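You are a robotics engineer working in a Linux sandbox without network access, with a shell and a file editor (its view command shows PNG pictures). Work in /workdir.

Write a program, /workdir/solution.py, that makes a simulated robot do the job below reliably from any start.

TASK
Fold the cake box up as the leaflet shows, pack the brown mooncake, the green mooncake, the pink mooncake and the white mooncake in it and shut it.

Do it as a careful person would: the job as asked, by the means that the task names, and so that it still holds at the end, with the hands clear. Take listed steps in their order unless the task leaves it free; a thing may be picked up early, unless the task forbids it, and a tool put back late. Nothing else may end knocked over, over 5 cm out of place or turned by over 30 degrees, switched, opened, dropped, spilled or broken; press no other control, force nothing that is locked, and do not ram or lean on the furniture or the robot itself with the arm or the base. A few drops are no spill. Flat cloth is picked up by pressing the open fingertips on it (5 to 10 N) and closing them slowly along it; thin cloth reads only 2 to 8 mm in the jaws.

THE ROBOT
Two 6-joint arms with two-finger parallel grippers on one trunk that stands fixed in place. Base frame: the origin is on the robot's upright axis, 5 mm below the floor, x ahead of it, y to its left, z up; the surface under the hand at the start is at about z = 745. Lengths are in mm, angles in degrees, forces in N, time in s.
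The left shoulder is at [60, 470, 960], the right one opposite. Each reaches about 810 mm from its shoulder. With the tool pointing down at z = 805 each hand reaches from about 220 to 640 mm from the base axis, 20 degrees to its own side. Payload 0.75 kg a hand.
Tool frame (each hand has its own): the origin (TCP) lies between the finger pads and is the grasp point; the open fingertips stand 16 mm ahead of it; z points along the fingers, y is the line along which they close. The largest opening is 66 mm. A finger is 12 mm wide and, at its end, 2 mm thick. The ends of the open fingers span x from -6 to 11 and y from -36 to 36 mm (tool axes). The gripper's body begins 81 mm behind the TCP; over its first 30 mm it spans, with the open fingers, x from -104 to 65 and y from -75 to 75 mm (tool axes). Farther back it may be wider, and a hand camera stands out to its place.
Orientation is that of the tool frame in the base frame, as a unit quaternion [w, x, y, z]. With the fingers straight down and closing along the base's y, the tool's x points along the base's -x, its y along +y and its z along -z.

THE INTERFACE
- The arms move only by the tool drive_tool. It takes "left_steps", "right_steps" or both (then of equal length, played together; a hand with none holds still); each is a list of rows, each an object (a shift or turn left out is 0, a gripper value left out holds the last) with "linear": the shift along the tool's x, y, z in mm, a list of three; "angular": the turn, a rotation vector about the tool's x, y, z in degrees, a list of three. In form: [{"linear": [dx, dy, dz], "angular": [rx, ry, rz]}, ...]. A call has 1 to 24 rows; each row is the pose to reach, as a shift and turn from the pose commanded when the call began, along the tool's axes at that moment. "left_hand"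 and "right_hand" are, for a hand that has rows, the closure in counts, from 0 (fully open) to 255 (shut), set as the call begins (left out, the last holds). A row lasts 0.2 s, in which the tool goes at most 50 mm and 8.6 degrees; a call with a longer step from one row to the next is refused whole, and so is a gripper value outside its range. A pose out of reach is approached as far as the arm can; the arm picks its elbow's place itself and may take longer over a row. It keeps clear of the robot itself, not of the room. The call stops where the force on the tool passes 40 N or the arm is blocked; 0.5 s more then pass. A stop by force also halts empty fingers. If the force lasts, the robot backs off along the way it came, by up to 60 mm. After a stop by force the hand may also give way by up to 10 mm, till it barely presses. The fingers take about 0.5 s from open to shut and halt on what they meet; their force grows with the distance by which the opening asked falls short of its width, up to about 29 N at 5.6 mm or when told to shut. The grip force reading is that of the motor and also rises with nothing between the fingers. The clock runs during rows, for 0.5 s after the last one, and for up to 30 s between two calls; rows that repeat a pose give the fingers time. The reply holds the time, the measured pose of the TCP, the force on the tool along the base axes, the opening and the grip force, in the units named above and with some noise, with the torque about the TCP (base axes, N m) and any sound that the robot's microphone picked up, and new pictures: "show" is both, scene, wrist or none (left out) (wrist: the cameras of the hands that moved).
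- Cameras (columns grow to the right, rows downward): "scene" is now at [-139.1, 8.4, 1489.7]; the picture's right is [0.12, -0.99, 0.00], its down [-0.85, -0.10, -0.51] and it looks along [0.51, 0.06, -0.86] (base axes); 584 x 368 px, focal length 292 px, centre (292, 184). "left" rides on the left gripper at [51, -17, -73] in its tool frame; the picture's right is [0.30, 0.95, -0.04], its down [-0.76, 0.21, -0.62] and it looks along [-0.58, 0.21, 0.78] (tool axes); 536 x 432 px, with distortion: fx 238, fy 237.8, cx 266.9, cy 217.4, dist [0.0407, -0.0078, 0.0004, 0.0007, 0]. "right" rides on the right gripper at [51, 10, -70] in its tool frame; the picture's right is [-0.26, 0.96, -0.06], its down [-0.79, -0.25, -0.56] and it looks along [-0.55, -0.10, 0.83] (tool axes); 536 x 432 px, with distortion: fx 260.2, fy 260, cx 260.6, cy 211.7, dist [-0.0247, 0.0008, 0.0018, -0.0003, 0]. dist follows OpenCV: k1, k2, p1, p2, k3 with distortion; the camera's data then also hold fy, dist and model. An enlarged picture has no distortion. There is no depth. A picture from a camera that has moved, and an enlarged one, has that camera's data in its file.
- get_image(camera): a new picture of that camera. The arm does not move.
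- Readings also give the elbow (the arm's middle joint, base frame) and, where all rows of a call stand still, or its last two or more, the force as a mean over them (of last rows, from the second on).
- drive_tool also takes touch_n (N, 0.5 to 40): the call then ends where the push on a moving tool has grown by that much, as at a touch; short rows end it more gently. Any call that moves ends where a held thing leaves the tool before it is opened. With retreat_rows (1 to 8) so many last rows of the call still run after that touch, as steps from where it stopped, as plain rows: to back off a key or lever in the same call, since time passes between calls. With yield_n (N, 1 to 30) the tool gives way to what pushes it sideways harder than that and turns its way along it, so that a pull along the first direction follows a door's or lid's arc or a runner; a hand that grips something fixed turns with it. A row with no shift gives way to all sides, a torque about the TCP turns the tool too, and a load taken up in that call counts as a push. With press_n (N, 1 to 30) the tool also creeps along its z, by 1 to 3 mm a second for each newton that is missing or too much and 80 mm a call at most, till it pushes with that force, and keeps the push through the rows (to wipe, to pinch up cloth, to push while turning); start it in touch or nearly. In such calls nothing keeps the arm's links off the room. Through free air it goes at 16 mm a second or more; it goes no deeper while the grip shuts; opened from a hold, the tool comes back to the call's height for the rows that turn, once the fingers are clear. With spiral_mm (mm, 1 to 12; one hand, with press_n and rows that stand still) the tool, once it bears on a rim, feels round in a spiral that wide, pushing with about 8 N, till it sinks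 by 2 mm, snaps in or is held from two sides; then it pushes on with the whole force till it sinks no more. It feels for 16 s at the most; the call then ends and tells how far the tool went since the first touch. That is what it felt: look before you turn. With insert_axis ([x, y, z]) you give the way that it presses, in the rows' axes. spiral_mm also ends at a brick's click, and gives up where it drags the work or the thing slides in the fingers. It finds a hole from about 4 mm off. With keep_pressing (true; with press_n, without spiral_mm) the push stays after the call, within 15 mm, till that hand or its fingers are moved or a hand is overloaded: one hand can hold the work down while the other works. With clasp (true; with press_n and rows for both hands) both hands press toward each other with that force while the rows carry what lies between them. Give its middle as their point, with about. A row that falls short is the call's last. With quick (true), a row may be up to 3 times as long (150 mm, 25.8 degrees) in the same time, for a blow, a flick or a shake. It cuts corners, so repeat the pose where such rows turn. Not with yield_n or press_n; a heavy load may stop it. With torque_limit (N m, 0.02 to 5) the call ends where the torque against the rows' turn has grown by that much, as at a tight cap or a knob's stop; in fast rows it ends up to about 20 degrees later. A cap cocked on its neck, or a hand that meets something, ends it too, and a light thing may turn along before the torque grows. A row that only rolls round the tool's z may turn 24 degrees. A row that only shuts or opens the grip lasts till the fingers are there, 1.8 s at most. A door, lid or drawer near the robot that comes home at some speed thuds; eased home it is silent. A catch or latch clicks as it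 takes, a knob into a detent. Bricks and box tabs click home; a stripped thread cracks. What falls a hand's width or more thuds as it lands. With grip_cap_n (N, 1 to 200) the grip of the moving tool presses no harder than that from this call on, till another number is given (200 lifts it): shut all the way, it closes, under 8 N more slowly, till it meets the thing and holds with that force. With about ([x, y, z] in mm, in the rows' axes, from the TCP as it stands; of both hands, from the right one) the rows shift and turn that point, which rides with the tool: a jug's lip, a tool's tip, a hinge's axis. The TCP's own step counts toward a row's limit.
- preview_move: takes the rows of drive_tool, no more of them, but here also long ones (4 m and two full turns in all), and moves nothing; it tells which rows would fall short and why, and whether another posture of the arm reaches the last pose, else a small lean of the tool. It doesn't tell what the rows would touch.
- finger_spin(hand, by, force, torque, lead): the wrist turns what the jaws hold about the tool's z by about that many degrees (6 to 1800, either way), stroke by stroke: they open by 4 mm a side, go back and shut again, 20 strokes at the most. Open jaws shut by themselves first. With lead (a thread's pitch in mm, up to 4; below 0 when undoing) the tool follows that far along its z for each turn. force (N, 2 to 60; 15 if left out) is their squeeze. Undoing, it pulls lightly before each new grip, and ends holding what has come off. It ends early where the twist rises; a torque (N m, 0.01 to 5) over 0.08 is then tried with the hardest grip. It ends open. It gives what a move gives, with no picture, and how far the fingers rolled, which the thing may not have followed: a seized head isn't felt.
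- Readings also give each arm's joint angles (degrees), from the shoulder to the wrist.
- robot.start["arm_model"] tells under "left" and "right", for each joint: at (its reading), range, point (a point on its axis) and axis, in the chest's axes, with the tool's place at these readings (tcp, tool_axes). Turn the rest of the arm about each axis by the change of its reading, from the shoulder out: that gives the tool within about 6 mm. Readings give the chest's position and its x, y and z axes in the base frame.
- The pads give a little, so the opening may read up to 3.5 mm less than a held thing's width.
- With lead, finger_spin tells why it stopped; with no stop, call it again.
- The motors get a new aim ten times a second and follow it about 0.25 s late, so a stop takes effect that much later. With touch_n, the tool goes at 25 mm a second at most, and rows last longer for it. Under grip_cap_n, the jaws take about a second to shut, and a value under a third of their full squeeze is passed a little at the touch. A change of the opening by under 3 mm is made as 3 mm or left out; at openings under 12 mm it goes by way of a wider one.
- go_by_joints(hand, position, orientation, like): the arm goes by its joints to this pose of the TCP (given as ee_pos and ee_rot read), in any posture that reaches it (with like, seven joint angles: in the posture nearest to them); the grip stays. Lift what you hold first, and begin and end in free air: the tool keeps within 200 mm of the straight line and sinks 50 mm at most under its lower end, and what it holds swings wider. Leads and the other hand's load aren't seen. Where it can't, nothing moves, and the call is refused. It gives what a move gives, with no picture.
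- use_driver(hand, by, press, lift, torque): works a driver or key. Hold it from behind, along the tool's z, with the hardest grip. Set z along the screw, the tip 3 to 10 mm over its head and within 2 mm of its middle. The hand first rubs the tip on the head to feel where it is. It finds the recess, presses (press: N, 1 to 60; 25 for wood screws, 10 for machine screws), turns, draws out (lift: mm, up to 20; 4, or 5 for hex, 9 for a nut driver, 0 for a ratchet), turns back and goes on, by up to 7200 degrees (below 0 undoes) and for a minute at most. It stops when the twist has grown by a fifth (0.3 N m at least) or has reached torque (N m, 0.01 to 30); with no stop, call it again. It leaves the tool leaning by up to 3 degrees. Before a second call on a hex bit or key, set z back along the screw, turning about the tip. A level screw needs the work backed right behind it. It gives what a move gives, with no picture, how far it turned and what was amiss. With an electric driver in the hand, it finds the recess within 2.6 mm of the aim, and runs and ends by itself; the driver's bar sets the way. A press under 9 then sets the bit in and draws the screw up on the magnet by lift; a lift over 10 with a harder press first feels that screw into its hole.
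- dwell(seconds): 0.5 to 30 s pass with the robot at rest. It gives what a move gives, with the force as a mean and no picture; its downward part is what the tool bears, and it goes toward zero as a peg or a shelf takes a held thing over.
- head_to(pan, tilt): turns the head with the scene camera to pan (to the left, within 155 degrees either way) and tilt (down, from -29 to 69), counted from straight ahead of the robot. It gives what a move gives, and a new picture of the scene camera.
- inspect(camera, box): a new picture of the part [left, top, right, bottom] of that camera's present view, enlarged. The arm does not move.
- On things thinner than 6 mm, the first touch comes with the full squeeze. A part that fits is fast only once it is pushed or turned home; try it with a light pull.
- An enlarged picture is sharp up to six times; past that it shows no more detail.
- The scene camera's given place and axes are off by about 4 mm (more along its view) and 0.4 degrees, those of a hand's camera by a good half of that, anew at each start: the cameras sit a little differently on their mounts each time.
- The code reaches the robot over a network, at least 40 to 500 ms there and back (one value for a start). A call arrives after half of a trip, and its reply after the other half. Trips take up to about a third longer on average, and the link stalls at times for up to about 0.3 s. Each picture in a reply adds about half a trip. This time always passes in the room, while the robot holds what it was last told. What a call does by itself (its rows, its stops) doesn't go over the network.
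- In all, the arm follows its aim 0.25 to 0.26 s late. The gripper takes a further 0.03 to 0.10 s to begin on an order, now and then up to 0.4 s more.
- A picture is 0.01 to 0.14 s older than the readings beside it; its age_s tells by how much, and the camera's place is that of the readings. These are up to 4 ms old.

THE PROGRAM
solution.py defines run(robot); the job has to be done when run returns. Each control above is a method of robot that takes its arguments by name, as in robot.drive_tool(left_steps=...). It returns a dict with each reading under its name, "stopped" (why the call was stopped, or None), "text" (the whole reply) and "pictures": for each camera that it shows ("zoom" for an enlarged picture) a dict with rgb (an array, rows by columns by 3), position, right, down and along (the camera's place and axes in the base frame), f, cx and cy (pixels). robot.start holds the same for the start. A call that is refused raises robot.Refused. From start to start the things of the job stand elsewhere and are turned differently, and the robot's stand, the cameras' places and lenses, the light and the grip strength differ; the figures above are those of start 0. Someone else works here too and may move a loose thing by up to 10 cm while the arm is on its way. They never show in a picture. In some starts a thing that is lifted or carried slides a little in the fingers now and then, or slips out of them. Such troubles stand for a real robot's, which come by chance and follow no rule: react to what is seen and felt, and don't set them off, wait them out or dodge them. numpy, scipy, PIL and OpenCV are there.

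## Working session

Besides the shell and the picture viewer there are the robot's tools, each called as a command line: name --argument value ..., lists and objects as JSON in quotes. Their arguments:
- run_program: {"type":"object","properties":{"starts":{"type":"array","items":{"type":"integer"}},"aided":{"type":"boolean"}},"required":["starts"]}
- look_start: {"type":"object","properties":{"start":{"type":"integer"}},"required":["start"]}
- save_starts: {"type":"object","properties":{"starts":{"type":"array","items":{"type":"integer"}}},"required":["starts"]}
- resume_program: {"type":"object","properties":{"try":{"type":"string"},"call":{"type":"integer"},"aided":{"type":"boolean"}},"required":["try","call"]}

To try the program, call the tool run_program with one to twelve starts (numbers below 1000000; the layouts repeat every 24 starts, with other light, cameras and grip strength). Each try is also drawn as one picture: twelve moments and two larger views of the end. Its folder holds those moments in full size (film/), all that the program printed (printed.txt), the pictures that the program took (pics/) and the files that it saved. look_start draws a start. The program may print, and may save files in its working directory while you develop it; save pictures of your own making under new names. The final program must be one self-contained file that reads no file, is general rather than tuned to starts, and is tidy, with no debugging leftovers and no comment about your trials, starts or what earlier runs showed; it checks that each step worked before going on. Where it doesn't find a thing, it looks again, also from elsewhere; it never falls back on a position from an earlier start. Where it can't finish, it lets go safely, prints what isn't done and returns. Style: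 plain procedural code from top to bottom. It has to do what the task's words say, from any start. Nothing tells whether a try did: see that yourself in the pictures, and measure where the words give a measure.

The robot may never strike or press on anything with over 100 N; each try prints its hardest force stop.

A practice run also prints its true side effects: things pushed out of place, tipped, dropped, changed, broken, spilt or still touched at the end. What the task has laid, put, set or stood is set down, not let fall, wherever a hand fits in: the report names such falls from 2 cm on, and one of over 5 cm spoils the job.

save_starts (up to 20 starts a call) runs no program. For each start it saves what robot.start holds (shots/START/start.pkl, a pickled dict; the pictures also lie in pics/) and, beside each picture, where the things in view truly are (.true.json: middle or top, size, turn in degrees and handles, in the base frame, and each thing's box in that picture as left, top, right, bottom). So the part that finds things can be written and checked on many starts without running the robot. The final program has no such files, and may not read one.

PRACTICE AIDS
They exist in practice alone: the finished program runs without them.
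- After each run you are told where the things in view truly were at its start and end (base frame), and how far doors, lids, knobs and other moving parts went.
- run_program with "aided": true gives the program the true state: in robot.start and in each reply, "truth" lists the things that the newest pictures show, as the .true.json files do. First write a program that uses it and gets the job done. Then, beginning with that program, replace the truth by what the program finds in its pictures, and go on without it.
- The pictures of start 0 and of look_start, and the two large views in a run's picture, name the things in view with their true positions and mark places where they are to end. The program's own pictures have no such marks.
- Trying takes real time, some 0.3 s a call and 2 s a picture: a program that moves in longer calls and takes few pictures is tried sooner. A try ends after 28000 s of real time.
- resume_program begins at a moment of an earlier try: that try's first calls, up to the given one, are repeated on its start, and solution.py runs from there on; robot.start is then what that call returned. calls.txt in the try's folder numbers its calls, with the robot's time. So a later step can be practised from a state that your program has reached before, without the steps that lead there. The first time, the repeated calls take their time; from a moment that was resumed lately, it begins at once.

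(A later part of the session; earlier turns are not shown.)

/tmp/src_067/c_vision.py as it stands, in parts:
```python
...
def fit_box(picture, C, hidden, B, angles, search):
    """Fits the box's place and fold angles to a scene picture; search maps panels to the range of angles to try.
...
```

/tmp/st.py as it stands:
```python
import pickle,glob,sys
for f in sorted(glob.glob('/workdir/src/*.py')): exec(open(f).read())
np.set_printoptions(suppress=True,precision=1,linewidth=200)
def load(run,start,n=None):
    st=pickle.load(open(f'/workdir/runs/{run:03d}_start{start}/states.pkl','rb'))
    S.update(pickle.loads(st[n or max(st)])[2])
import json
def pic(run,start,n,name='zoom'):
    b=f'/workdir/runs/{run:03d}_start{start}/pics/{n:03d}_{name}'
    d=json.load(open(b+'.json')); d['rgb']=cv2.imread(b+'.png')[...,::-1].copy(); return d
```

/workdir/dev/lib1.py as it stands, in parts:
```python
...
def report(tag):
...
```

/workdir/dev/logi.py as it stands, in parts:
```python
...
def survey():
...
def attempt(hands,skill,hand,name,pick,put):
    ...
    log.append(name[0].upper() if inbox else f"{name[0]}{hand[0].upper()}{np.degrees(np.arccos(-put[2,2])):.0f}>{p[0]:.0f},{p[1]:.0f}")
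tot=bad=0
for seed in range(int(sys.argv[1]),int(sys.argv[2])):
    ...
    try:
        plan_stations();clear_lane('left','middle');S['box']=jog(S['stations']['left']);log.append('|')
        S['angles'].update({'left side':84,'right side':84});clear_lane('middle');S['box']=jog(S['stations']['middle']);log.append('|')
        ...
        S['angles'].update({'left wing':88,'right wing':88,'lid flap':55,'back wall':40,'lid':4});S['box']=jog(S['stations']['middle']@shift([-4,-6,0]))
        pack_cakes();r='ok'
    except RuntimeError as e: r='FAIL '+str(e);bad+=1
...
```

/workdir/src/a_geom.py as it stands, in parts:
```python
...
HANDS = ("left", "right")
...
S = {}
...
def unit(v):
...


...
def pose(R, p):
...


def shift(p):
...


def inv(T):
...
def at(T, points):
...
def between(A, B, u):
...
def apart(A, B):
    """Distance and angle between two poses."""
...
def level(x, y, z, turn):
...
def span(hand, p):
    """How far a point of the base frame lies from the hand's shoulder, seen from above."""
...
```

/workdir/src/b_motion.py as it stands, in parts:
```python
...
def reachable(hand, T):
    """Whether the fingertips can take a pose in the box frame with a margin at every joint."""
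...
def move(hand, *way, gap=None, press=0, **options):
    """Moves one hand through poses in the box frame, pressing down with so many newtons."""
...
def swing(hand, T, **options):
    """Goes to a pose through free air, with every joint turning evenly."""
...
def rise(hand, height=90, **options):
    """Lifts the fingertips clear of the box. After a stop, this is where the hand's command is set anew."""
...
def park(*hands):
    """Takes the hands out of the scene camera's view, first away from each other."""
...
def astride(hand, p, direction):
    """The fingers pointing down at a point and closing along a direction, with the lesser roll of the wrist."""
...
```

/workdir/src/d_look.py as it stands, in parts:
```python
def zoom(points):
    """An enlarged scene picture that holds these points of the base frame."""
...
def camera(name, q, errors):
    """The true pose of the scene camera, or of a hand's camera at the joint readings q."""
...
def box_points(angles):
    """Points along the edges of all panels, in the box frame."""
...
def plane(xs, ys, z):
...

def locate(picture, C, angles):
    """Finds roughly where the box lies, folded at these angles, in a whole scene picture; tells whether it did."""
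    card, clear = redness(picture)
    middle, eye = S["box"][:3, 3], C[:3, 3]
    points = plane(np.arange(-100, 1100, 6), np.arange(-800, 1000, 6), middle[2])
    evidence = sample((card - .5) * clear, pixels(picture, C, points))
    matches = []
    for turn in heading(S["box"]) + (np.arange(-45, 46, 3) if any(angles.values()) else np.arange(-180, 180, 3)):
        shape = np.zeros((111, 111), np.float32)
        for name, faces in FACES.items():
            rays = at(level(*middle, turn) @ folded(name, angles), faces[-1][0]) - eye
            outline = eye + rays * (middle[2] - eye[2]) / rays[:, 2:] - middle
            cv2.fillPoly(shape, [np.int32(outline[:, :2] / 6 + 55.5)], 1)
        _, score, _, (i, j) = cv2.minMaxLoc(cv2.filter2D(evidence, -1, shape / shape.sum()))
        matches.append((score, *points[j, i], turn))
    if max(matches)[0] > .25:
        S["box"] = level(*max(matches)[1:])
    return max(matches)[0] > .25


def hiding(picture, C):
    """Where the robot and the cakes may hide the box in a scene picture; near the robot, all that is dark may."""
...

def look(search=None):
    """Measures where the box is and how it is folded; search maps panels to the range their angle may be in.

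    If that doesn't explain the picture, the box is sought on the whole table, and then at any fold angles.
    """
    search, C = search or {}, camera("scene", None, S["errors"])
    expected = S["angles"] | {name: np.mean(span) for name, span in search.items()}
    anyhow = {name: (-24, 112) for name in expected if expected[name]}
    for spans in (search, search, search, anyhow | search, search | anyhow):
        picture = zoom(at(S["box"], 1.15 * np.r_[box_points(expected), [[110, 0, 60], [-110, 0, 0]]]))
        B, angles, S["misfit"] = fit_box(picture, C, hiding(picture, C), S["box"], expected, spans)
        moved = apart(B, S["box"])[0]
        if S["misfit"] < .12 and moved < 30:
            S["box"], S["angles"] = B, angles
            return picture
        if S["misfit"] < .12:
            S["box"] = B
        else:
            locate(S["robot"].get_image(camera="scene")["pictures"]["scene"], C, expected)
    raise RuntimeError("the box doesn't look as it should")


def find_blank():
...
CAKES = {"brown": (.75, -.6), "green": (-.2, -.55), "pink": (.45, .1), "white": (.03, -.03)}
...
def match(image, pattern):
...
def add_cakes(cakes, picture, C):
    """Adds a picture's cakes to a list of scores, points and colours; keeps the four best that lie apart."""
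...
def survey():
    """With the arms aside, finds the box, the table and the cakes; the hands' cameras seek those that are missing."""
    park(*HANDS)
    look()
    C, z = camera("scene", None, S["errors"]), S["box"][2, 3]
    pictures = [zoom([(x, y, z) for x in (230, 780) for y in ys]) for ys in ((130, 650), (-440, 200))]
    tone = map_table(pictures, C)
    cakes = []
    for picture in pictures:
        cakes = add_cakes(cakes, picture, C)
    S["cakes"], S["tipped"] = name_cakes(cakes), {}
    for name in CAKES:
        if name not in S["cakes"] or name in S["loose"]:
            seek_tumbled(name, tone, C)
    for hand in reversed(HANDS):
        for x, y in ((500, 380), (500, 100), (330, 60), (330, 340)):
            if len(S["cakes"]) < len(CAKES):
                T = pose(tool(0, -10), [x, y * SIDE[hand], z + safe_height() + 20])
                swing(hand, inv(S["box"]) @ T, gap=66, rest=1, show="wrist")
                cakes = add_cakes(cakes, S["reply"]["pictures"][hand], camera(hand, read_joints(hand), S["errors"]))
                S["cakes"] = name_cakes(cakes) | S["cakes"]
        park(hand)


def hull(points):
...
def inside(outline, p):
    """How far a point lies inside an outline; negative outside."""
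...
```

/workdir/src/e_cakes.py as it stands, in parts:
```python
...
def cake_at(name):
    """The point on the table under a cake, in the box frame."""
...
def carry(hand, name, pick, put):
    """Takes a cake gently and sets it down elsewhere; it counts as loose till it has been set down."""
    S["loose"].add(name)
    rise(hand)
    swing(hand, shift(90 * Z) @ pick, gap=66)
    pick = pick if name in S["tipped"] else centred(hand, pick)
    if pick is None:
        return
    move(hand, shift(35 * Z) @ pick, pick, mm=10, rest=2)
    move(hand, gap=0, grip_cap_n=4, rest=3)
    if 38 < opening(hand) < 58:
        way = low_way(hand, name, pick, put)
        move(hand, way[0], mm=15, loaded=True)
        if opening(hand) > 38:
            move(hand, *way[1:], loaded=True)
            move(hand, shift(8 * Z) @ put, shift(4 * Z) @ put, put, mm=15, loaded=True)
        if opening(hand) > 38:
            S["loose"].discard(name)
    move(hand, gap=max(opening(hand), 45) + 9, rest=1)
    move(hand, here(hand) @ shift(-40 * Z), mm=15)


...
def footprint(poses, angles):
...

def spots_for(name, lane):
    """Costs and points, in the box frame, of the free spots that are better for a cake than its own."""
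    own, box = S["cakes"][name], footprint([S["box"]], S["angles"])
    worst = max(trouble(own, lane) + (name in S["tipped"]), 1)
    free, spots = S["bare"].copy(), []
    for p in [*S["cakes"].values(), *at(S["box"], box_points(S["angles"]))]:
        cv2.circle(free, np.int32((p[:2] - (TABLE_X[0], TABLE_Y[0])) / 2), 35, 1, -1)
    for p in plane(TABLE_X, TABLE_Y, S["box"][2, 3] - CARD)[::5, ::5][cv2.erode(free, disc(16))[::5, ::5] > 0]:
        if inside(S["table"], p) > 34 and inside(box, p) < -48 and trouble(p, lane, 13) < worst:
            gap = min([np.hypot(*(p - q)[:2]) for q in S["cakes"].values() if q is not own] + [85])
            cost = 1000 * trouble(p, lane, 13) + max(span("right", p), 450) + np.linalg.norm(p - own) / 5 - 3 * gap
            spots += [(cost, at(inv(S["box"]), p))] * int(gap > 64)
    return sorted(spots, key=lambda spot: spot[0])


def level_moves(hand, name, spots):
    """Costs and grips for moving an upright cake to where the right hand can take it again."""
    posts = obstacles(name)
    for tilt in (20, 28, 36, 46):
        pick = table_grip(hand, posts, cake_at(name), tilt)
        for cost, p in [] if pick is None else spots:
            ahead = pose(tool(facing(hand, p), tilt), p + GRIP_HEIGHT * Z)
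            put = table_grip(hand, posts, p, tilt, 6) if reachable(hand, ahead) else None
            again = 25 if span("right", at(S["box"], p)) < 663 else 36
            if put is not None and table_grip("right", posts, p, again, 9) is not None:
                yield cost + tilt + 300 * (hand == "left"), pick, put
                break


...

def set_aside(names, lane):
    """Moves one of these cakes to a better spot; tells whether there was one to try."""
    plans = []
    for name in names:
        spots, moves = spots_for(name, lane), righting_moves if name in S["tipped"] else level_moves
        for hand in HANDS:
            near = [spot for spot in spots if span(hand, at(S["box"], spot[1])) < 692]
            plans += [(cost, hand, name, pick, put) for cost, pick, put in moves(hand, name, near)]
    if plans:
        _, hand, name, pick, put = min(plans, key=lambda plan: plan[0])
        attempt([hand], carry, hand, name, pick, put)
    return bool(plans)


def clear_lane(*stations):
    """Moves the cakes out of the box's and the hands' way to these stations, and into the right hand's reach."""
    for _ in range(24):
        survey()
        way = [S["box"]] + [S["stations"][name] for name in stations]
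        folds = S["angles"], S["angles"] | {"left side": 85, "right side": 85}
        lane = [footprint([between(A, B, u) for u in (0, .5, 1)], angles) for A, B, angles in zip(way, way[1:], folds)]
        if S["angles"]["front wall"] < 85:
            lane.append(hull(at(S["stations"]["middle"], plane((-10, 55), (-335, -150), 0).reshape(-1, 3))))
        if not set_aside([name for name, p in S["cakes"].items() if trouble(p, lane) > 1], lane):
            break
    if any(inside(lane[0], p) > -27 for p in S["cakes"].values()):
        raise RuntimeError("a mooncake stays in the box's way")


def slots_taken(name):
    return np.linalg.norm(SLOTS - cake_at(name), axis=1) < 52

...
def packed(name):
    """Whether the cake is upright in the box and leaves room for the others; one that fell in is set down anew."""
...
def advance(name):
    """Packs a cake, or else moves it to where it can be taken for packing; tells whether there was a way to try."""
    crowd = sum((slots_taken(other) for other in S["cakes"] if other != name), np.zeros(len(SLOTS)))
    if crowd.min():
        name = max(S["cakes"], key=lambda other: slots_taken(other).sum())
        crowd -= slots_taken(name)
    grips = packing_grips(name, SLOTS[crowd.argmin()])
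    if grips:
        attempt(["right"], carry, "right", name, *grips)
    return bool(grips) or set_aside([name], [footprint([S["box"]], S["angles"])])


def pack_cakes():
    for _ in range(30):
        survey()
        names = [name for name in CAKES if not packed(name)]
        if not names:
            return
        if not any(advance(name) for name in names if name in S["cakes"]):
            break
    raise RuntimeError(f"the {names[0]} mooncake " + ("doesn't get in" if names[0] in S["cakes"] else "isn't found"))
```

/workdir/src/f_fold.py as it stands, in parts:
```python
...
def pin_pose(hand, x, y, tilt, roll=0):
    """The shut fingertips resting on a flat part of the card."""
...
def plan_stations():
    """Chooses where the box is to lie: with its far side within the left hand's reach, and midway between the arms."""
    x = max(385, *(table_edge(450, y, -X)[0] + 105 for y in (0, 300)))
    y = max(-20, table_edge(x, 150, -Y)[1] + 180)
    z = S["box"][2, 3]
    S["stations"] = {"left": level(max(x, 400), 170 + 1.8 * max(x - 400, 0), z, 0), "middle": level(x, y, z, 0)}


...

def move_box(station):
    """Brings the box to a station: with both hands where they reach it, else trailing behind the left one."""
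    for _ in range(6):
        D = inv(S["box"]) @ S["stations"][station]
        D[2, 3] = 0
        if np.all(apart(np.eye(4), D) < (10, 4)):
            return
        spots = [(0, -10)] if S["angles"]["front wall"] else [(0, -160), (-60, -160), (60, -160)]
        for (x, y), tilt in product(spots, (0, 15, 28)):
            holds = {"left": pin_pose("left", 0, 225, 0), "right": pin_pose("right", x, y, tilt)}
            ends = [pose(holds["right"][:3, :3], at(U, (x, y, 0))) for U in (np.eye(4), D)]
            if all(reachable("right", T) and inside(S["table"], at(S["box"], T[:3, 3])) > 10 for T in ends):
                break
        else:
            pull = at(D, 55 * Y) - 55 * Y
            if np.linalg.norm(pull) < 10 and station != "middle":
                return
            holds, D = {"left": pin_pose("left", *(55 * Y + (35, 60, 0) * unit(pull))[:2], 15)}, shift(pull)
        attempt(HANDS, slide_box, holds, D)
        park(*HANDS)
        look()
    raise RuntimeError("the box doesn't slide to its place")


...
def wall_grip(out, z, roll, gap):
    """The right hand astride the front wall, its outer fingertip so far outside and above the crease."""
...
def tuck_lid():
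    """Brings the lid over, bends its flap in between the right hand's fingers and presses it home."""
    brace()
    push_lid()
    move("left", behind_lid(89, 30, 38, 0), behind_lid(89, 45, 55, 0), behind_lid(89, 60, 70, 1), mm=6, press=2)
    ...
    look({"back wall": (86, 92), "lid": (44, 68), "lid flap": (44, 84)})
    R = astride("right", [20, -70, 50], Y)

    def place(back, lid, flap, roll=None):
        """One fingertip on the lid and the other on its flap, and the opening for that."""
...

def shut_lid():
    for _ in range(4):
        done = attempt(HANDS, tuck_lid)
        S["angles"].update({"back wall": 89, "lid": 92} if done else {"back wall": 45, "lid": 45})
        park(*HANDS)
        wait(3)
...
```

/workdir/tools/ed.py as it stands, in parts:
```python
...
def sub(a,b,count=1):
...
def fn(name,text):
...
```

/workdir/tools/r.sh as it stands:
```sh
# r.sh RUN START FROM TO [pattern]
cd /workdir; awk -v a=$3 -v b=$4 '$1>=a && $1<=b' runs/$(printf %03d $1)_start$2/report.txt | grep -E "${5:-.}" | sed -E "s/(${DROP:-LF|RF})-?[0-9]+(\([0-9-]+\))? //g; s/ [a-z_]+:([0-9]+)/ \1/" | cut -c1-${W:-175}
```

```bash
cd /workdir && cat > /tmp/e5.py <<'E'
import sys;sys.path.insert(0,'tools')
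from ed import *
fn('trouble','''
def rating(lane, weight):
    """Rates how badly a cake lies at a point: out of the right hand's reach, too far off for packing, or in the lane."""
    def trouble(p, margin=0):
        far = span("right", p) + margin
        return 4 * (far > 705) + 1 * (far > 675) + weight * (max(inside(part, p) for part in lane) > -35 - margin)
    return trouble
''')
sub('def spots_for(name, lane):','def spots_for(name, trouble):')
sub('trouble(own, lane)','trouble(own)')
sub('trouble(p, lane, 13)','trouble(p, 13)',2)
sub('def set_aside(names, lane):','def set_aside(names, trouble):')
sub('spots, moves = spots_for(name, lane),','spots, moves = spots_for(name, trouble),')
sub('''set_aside([name], [footprint([S["box"]], S["angles"])])''','''set_aside([name], rating([footprint([S["box"]], S["angles"])], 2))''')
sub('p, tilt, 6) if','p, tilt, 5) if')
sub('again, 9)','again, 5)')
sub('''for q in S["cakes"].values() if q is not own] + [85])''','''for q in S["cakes"].values() if q is not own] + [78])''')
fn('clear_lane','''
def clear_lane(*stations):
    """Moves the cakes out of the box's and the hands' way to these stations, within the right hand's reach if it can."""
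    survey()
    way = [S["box"]] + [S["stations"][name] for name in stations]
    folds = S["angles"], S["angles"] | {"left side": 85, "right side": 85}
    lane = [footprint([between(A, B, u) for u in (0, .5, 1)], angles) for A, B, angles in zip(way, way[1:], folds)]
    if S["angles"]["front wall"] < 85:
        lane.append(hull(at(S["stations"]["middle"], plane((-10, 55), (-335, -150), 0).reshape(-1, 3))))
    for trouble in (rating(lane, 2), rating(lane, 8)):
        for _ in range(16):
            if not set_aside([name for name, p in S["cakes"].items() if trouble(p) > 1], trouble):
                break
            survey()
    if any(inside(lane[0], p) > -25 for p in S["cakes"].values()):
        raise RuntimeError("a mooncake stays in the box's way")
''')
fn('pack_cakes','''
def pack_cakes():
    """Packs the cakes in their order; for one that lies too close behind the box, it draws the box back."""
    for station in ("middle", "near"):
        move_box(station, (25, 10))
        for _ in range(20):
            survey()
            names = [name for name in CAKES if not packed(name)]
            if not names:
                return
            if not any(advance(name) for name in names if name in S["cakes"]):
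                break
    raise RuntimeError(f"the {names[0]} mooncake " + ("doesn't get in" if names[0] in S["cakes"] else "isn't found"))
''')
sub('''    S["stations"] = {"left": level(max(x, 400), 170 + 1.8 * max(x - 400, 0), z, 0), "middle": level(x, y, z, 0)}''',
'''    S["stations"] = {"left": level(max(x, 400), 170 + 1.8 * max(x - 400, 0), z, 0),
                     "middle": level(x, y, z, 0), "near": level(x - 45, y, z, 0)}''')
fn('move_box','''
def drag_box(D):
    """Takes the box by its finished front wall and slides it by a motion in its own frame."""
    T = wall_grip(2, 30, 0, 11)
    swing("right", shift(60 * Z) @ T, gap=24)
    move("right", T, mm=15)
    move("right", gap=0, grip_cap_n=15, rest=3)
    move("right", *(between(np.eye(4), D, u) @ T for u in (.25, .5, .75, 1)), mm=8, deg=3)
    move("right", gap=24, rest=2)
    S["box"] = S["box"] @ D
    rise("right")


def two_holds(D):
    """Where both hands can press on the blank all through a motion, or None."""
    for x, tilt in product((0, -60, 60), (0, 15, 28)):
        T = pin_pose("right", x, -160, tilt)
        ends = T, pose(T[:3, :3], at(D, T[:3, 3]))
        if all(reachable("right", U) and inside(S["table"], at(S["box"], U[:3, 3])) > 10 for U in ends):
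            return {"left": pin_pose("left", 0, 225, 0), "right": T}
    return None
''' if 0 else '''
def drag_box(D):
    """Takes the box by its finished front wall and slides it by a motion in its own frame."""
    T = wall_grip(2, 30, 0, 11)
    swing("right", shift(60 * Z) @ T, gap=24)
    move("right", T, mm=15)
    move("right", gap=0, grip_cap_n=15, rest=3)
    move("right", *(between(np.eye(4), D, u) @ T for u in (.25, .5, .75, 1)), mm=8, deg=3)
    move("right", gap=24, rest=2)
    S["box"] = S["box"] @ D
    rise("right")


def two_holds(D):
    """Where both hands can press on flat card all through a motion of the box, or None."""
    spots = [(0, -10)] if S["angles"]["inner wall"] else [(0, -160), (-60, -160), (60, -160)]
    for (x, y), tilt in product(spots, (0, 15, 28)):
        T = pin_pose("right", x, y, tilt)
        ends = T, pose(T[:3, :3], at(D, T[:3, 3]))
        if all(reachable("right", U) and inside(S["table"], at(S["box"], U[:3, 3])) > 10 for U in ends):
            return {"left": pin_pose("left", 0, 225, 0), "right": T}
    return None


def move_box(station, within=(10, 4)):
    """Brings the box to a station: by its front wall, else under both hands, else trailing behind the left one."""
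    for _ in range(6):
        D = inv(S["box"]) @ S["stations"][station]
        D[2, 3] = 0
        pull = at(D, 55 * Y) - 55 * Y
        if np.all(apart(np.eye(4), D) < within):
            return
        if S["angles"]["front wall"] > 85:
            attempt(["right"], drag_box, D)
        elif two_holds(D):
            attempt(HANDS, slide_box, two_holds(D), D)
        elif np.linalg.norm(pull) > 10 or station == "middle":
            hold = pin_pose("left", *(55 * Y + (35, 60, 0) * unit(pull))[:2], 15)
            attempt(HANDS, slide_box, {"left": hold}, shift(pull))
        else:
            return
        park(*HANDS)
        look()
    raise RuntimeError("the box doesn't slide to its place")
''')
sub('''def shut_lid():
    for _ in range(4):
''','''def shut_lid():
    for _ in range(4):
        move_box("middle", (25, 10))
''')
E
python3 /tmp/e5.py
sed -i 's/^tot=bad=0/def move_box(st,w):\n    if st=="near": S["box"]=S["stations"][st];log.append("NEAR")\ntot=bad=0/' dev/logi.py
python3 dev/logi.py 0 1 | grep -E "L[0-9]|moves|FAIL|\| \| \| [a-z]"; (python3 dev/logi.py 1 6 > /tmp/o1 &) ; python3 dev/logi.py 6 11 > /tmp/o2; sleep 25; cat /tmp/o1 /tmp/o2 | cut -c1-330
```

```text
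0 2 [385. -20.] wR20>520,-220 bL28>540,-20 gL20>340,-120 gR20>530,-140 | | | B G P W ok 2s
0 8 [385. -20.] pR20>530,-150 gR20>540,-70 bL28>560,-0 wL20>330,-110 wR20>610,-140 | | | G bR28>510,-70 B P W ok 4s
0 9 [385. -20.] wR20>490,-280 pR20>540,-340 gR20>520,-210 | | | bR36>590,-100 B G P W ok 2s
0 21 [385. -20.] gR20>520,-190 pR20>530,-110 bL28>540,-20 wL20>330,-110 wR20>600,-180 | | | B G P W ok 3s
moves 178 bad 0
moves 1009 bad 0
moves 1000 bad 0
```

```bash
cd /workdir && cat > /tmp/k.py <<'E'
import glob,re
for d in sorted(glob.glob('runs/06[1-9]_start*')):
    try: L=open(d+'/report.txt').read().split('\n')
    except: continue
    low=[];false=[];miss=0
    for i,l in enumerate(L):
        m=re.match(r'\d+ K (\d+) (.*)',l)
        if m:
            s=next((x for x in L[i:] if re.match(r'\d+ S ',x)),'')
            cs=[(n,int(x),int(y)) for n,x,y in re.findall(r'(\w+) (\d+),(-?\d+)',s)]
            for sc,x,y in re.findall(r'([\d.]+)@(\d+),(-?\d+)',m[2]):
                hit=[c[0] for c in cs if abs(c[1]-int(x))+abs(c[2]-int(y))<10]
                if float(sc)<.33: (low if hit or int(m[1])<100 else false).append((sc,hit[0] if hit else ('hand' if int(m[1])<100 else (x,y))))
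    if low or false: print(d[5:],'low',min(low,default=''),len(low),'false',sorted(false)[-2:])
E
python3 /tmp/k.py
```

```text
061_start8 low ('0.32', 'green') 3 false []
064_start19 low ('0.32', 'hand') 1 false []
064_start8 low ('0.31', 'green') 3 false []
067_start44 low ('0.30', 'white') 10 false []
067_start46 low ('0.26', 'white') 19 false []
067_start56 low ('0.32', 'green') 2 false []
```

```bash
cd /workdir && python3 tools/mont.py 2 1 runs/067_start45/pics/{882_zoom,904_zoom,911_scene,912_zoom}.png; for d in runs/06[4-7]_start*; do grep -h -E " L (tuck_lid|shut_lid)" $d/report.txt 2>/dev/null | sed -E 's/(LS|RS|LF|RF|LB|RB|FW|WT|IW|LW|RW)-?[0-9]+(\([0-9-]+\))? //g; s/^[0-9]+ L [a-z_]+:[0-9]+ t[0-9]+//; s/\| box.*//' | tr '\n' '|'; echo ${d#runs/}; done | grep at
```

```text
 at 450,-19,-2 m0.01 BW92 LID63 FL61 | at 449,-23,-3 m0.01 BW89 LID91 FL67 |064_start0
 at 418,-19,-4 m0.01 BW92 LID60 FL54 | at 417,-24,-5 m0.01 BW88 LID94 FL65 |064_start10
 at 403,-26,-2 m0.01 BW90 LID63 FL55 | at 402,-29,-3 m0.02 BW89 LID94 FL63 |064_start11
 at 390,-17,-4 m0.01 BW91 LID62 FL62 | at 389,-20,-5 m0.01 BW88 LID98 FL62 |064_start19
 at 388,-25,-2 m0.01 BW91 LID61 FL60 | at 386,-29,-3 m0.02 BW90 LID93 FL64 |064_start3
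 at 384,-22,-2 m0.01 BW91 LID63 FL59 | at 384,-24,-3 m0.01 BW90 LID93 FL63 |064_start5
 at 387,-19,-2 m0.01 BW92 LID61 FL56 | at 387,-21,-3 m0.01 BW89 LID96 FL81 |064_start7
 at 377,-22,-6 m0.04 BW91 LID61 FL64 | at 376,-23,-6 m0.02 BW91 LID94 FL64 |065_start16
 at 376,-24,-4 m0.04 BW91 LID61 FL62 | at 375,-25,-5 m0.02 BW90 LID91 FL68 |065_start17
 at 387,-16,-1 m0.04 BW91 LID61 FL60 | at 387,-19,-2 m0.01 BW89 LID96 FL63 |065_start18
 at 396,-25,1 m0.03 BW93 LID59 FL62(59) | at 396,-27,0 m0.01 BW90 LID95 FL62 |067_start36
 at 387,-24,-4 m0.05 BW92 LID61 FL61 | at 386,-25,-4 m0.03 BW91 LID91 FL67 |067_start39
 at 384,-25,-3 m0.05 BW90 LID62 FL55 | at 382,-29,-4 m0.02 BW89 LID94 FL64 |067_start44
 at 379,-53,6 m0.10 BW88(90) LID46(38) FL49 |067_start45
 at 384,-30,-4 m0.04 BW92 LID60 FL61 | at 384,-34,-5 m0.03 BW89 LID93 FL67 |067_start47
```

View /tmp/a.png

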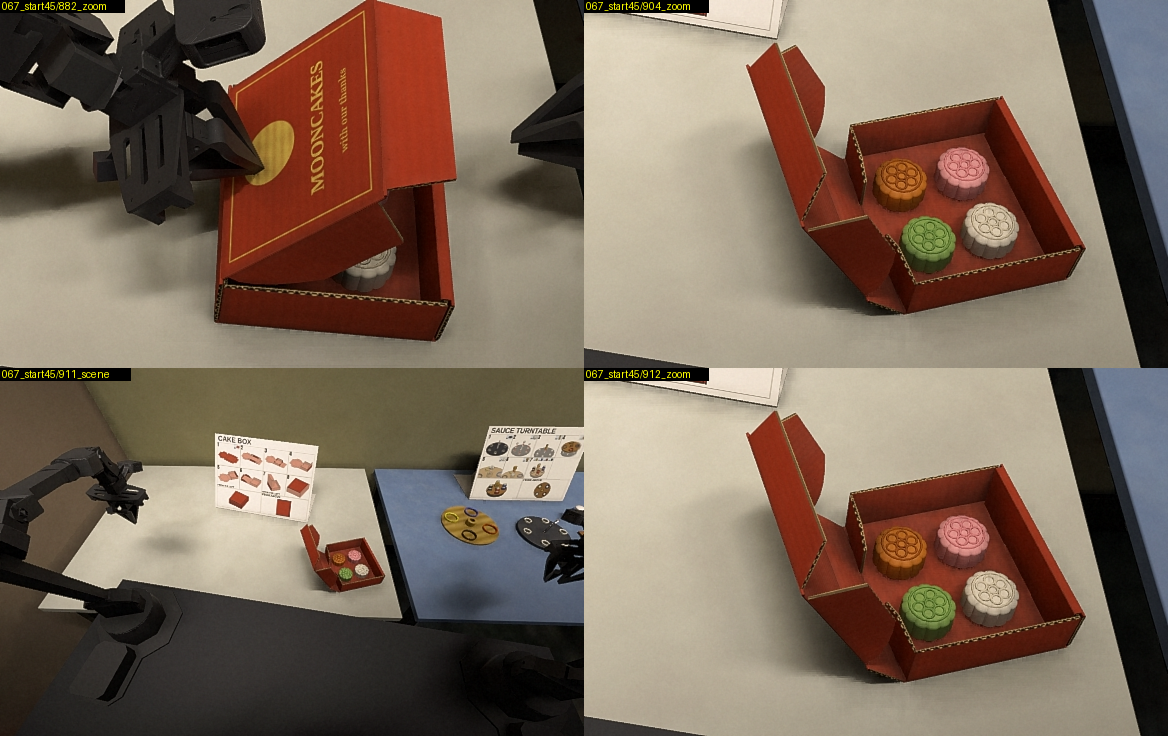

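```bash
cd /workdir && cat > /tmp/e6.py <<'E'
import sys;sys.path.insert(0,'tools')
from ed import *
sub('''def locate(picture, C, angles):''','''def note_box(B):
    """Notes that the box has come to a pose, and the cakes in it along with it."""
    for name, p in S["cakes"].items():
        if np.all(np.abs(cake_at(name)[:2]) < (80, 70)):
            S["cakes"][name] = at(B @ inv(S["box"]), p)
    S["box"] = B


def locate(picture, C, angles):''')
sub('''    if max(matches)[0] > .25:
        S["box"] = level(*max(matches)[1:])
    return max(matches)[0] > .25''','''    found = max(matches)[0] > (.12 if angles["back wall"] else .25)
    if found:
        note_box(level(*max(matches)[1:]))
    return found''')
fn('look','''
def look(search=None):
    """Measures where the box is and how it is folded; search maps panels to the range their angle may be in.

    If that doesn't explain the picture, the box is sought on the whole table, and then at any fold angles.
    """
    search, C = search or {}, camera("scene", None, S["errors"])
    anyhow = {name: (-24, 112) for name, angle in S["angles"].items() if angle or name in search}
    for ranges, share in ((search, .5), (search, .2), (search, .9), (anyhow | search, .5), (search | anyhow, .5)):
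        expected = S["angles"] | {name: low + share * (high - low) for name, (low, high) in search.items()}
        if S["lost"]:
            locate(S["robot"].get_image(camera="scene")["pictures"]["scene"], C, expected)
        picture = zoom(at(S["box"], 1.15 * np.r_[box_points(expected), [[110, 0, 60], [-110, 0, 0]]]))
        B, angles, S["misfit"] = fit_box(picture, C, hiding(picture, C), S["box"], expected, ranges)
        moved, S["lost"] = apart(B, S["box"])[0], S["misfit"] > (.12 if ranges is search else .07)
        if not S["lost"]:
            note_box(B)
            if moved < 30:
                S["angles"] = angles
                return picture
    raise RuntimeError("the box doesn't look as it should")
'''.replace('S["lost"]','lost').replace('''    search, C = search or {}, camera("scene", None, S["errors"])''','''    search, C, lost = search or {}, camera("scene", None, S["errors"]), False'''))
sub('''    S["box"] = S["box"] @ D
''','''    note_box(S["box"] @ D)
''',2)
sub('''            S["loose"].discard(name)
''','''            S["loose"].discard(name)
            S["cakes"][name] = at(S["box"], put[:3, 3] + 11 * Z)
''')
sub('''        cakes = add_cakes(cakes, picture, C)
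    S["cakes"], S["tipped"]''','''        cakes = add_cakes(cakes, picture, C)
    for y, x in product((-160, -420, 100, 360), (490, 230)):
        if len(cakes) < len(CAKES):
            cakes = add_cakes(cakes, zoom(plane((x, x + 290), (y, y + 290), z).reshape(-1, 3)), C)
    S["cakes"], S["tipped"]''')
sub('''    R = astride("right", [20, -70, 50], Y)

''','''    if S["angles"]["lid"] < 50:
        raise RuntimeError("the lid doesn't come down")
    R = astride("right", [20, -70, 50], Y)

''')
sub('''        done = attempt(HANDS, tuck_lid)
        S["angles"].update({"back wall": 89, "lid": 92} if done else {"back wall": 45, "lid": 45})
''','''        attempt(HANDS, tuck_lid)
''')
E
python3 /tmp/e6.py
cat > dev/x_lid.py <<'E'

_sl, _mv = shut_lid, move
_cnt = [0]
def move(hand, *way, **k):
    if k.get('press') == .5 and _cnt[0] == 0:
        _cnt[0] = 1
        raise RuntimeError('forced')
    _mv(hand, *way, **k)
def shut_lid():
    S['stations']['near'] = S['stations']['middle'] @ shift(-45 * X)
    move_box('near', (25, 10))
    survey()
    _sl()
E
grep " == " runs/067_start47/report.txt | tr '\n' ';'; python3 tools/b.py from=67:47:$(grep "== step 7" runs/067_start47/report.txt | cut -d' ' -f1) x=x_lid
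```

```text
160 == step 1 t330 real 385;290 == step 2 t559 real 755;380 == step 3 t766 real 1151;458 == step 4 t907 real 1423;650 == step 5 t1239 real 2019;677 == step 6 t1304 real 2153;736 == step 7 t1422 real 2318;767 == step 8 t1496 real 2492;1887 lines
```

resume_program --try "067_start47" --call 736 --aided true

```text
start 47: the program ran to its end; ended at 1607 s after 84 calls; force stops 0; side effects: none; picture: runs/068_start47/film.png
truly, at the start (base frame, mm): cake box middle [488.0, 359.0, 735.0], turned 17.0 degrees; brown mooncake middle [404.0, -74.0, 746.0], turned -170.0 degrees; cake box inside top [487.0, 361.0, 736.0], turned 17.0 degrees; green mooncake middle [425.0, -173.0, 746.0], turned 155.0 degrees; pink mooncake middle [386.0, 68.0, 746.0], turned -88.0 degrees; white mooncake middle [509.0, 15.0, 746.0], turned -137.0 degrees; cake box back wall middle [458.0, 457.0, 735.0], turned to -0.0 degrees (shut 90.0, open 0.0); cake box left side middle [380.0, 326.0, 735.0], turned to -0.0 degrees (shut 90.0, open 0.0); cake box left back ear middle [351.0, 424.0, 735.0], turned to 0.0 degrees (shut 90.0, open 0.0); cake box front wall middle [517.0, 261.0, 735.0], turned to -0.0 degrees (shut 90.0, open 0.0); cake box right side middle [595.0, 392.0, 735.0], turned to -0.0 degrees (shut 90.0, open 0.0); cake box right back ear middle [565.0, 489.0, 735.0], turned to 0.0 degrees (shut 90.0, open 0.0); cake box wall top middle [526.0, 234.0, 735.0], turned to -0.0 degrees (shut 90.0, open 0.0); cake box left front ear middle [410.0, 228.0, 735.0], turned to -0.0 degrees (shut 90.0, open 0.0); cake box lid middle [429.0, 550.0, 735.0], turned to 0.0 degrees (shut 90.0, open 0.0); cake box right front ear middle [625.0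, 294.0, 735.0], turned to -0.0 degrees (shut 90.0, open 0.0)
truly, at the end (base frame, mm): cake box middle [373.0, -25.0, 735.0], turned -2.0 degrees
truly, parts that move: cake box back wall turns from 90 (shut) to 0 (open) degrees: -0 at the start, -2.4 to 90.5 on the way, 87.6 at the end; cake box left side turns from 90 (shut) to 0 (open) degrees: -0 at the start, -0 to 143.5 on the way, 88.9 at the end; cake box left back ear turns from 90 (shut) to 0 (open) degrees: 0 at the start, -20 to 148.5 on the way, 89.5 at the end; cake box front wall turns from 90 (shut) to 0 (open) degrees: -0 at the start, -3.7 to 91.9 on the way, 89.6 at the end; cake box right side turns from 90 (shut) to 0 (open) degrees: -0 at the start, -0 to 144 on the way, 89.4 at the end; cake box right back ear turns from 90 (shut) to 0 (open) degrees: 0 at the start, -20.4 to 149 on the way, 89.5 at the end; cake box wall top turns from 90 (shut) to 0 (open) degrees: -0 at the start, -0.1 to 82.6 on the way, 79.5 at the end; cake box left front ear turns from 90 (shut) to 0 (open) degrees: -0 at the start, -20 to 148 on the way, 89.6 at the end
done
```

```bash
cd /workdir && DROP='LF|RF|LS|RS|FW|WT|IW|LB|RB' W=130 sh tools/r.sh 68 47 700 900 ' L | S |!!|drag_box'; python3 tools/mont.py 3 .7 $(ls runs/068_start47/pics/*zoom.png | tail -3)
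```

```text
739 . 1243 | r 21.6,-73.0,28.6 e -0.4,0.1,0.1 g24/0 F -0,-0,1
740 . 1244 | r 22.1,-73.1,27.7 e 0.1,-0.0,-0.8 g9/18 F -0,-0,1
741 . 1245 | r -20.1,-69.3,27.9 e 2.5,-1.4,-0.6 g9/17 F 1,-0,-0
742 . 1246 | r -22.5,-68.4,28.1 e 0.1,-0.5,-0.4 g24/0 F 0,-0,-0
746 L 1280 t1441 at 343,-20,-2 m0.01 BW36(39) LID5(0) LW87 RW88 FL60 | box -4,-1,-1 y-0 t0
747 L 926 t1441 at 343,-20,-2 m0.01 BW36 LID5(0) LW87 RW88 FL60 | box -4,-1,-1 y-0 t0
749 S brown 381,17(7,1) green 313,13(5,0) pink 378,-44(7,0) white 311,-42(6,0)
751 . 1243 | r 21.6,-73.1,29.3 e -0.4,-0.0,0.8 g24/0 F -0,0,1
752 . 1244 | r 21.6,-72.9,28.6 e -0.4,0.2,0.1 g9/20 F -0,0,0
753 . 1245 | r 62.2,-70.6,28.2 e -3.5,0.6,-0.3 g9/20 F -1,0,-2
754 . 1246 | r 65.3,-71.6,28.5 e -0.3,-0.4,0.0 g24/0 F 1,1,-2
758 L 1280 t1463 at 382,-18,1 m0.03 BW36 LID5(-0) LW87 RW88 FL60 | box -5,-2,-1 y-0 t0
768 L 1611 t1489 at 380,-21,0 m0.03 BW91 LID62 LW87 RW88 FL60 | box -6,-1,-1 y-0 t0
778 !! attempt failed tuck_lid forced
788 L 1647 t1528 at 379,-18,1 m0.03 BW88 LID79 LW87 RW88 FL100 | box -5,-1,-1 y-1 t0
799 L 1611 t1562 at 378,-19,-0 m0.03 BW89(86) LID76(79) LW87 RW88 FL82(93) | box -5,-2,-1 y-1 t0
820 L 1647 t1607 at 378,-24,-1 m0.02 BW89 LID95 LW87 RW88 FL65 | box -5,-1,-1 y-1 t0
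```

View /tmp/a.png

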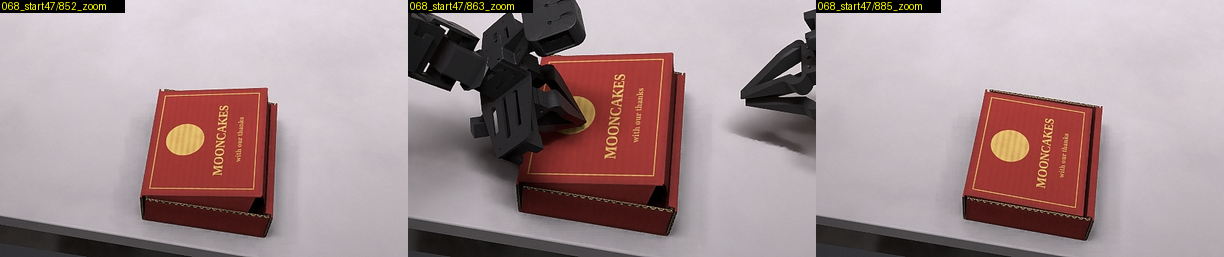

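```bash
cd /workdir && python3 - <<'E'
import sys;sys.path.insert(0,'tools')
from ed import *
sub('''        move_box("middle", (25, 10))
        attempt(HANDS, tuck_lid)''','''        if S["angles"]["lid"] < 40:
            move_box("middle", (25, 10))
        attempt(HANDS, tuck_lid)''')
E
python3 tools/b.py
```

```text
1873 lines
```

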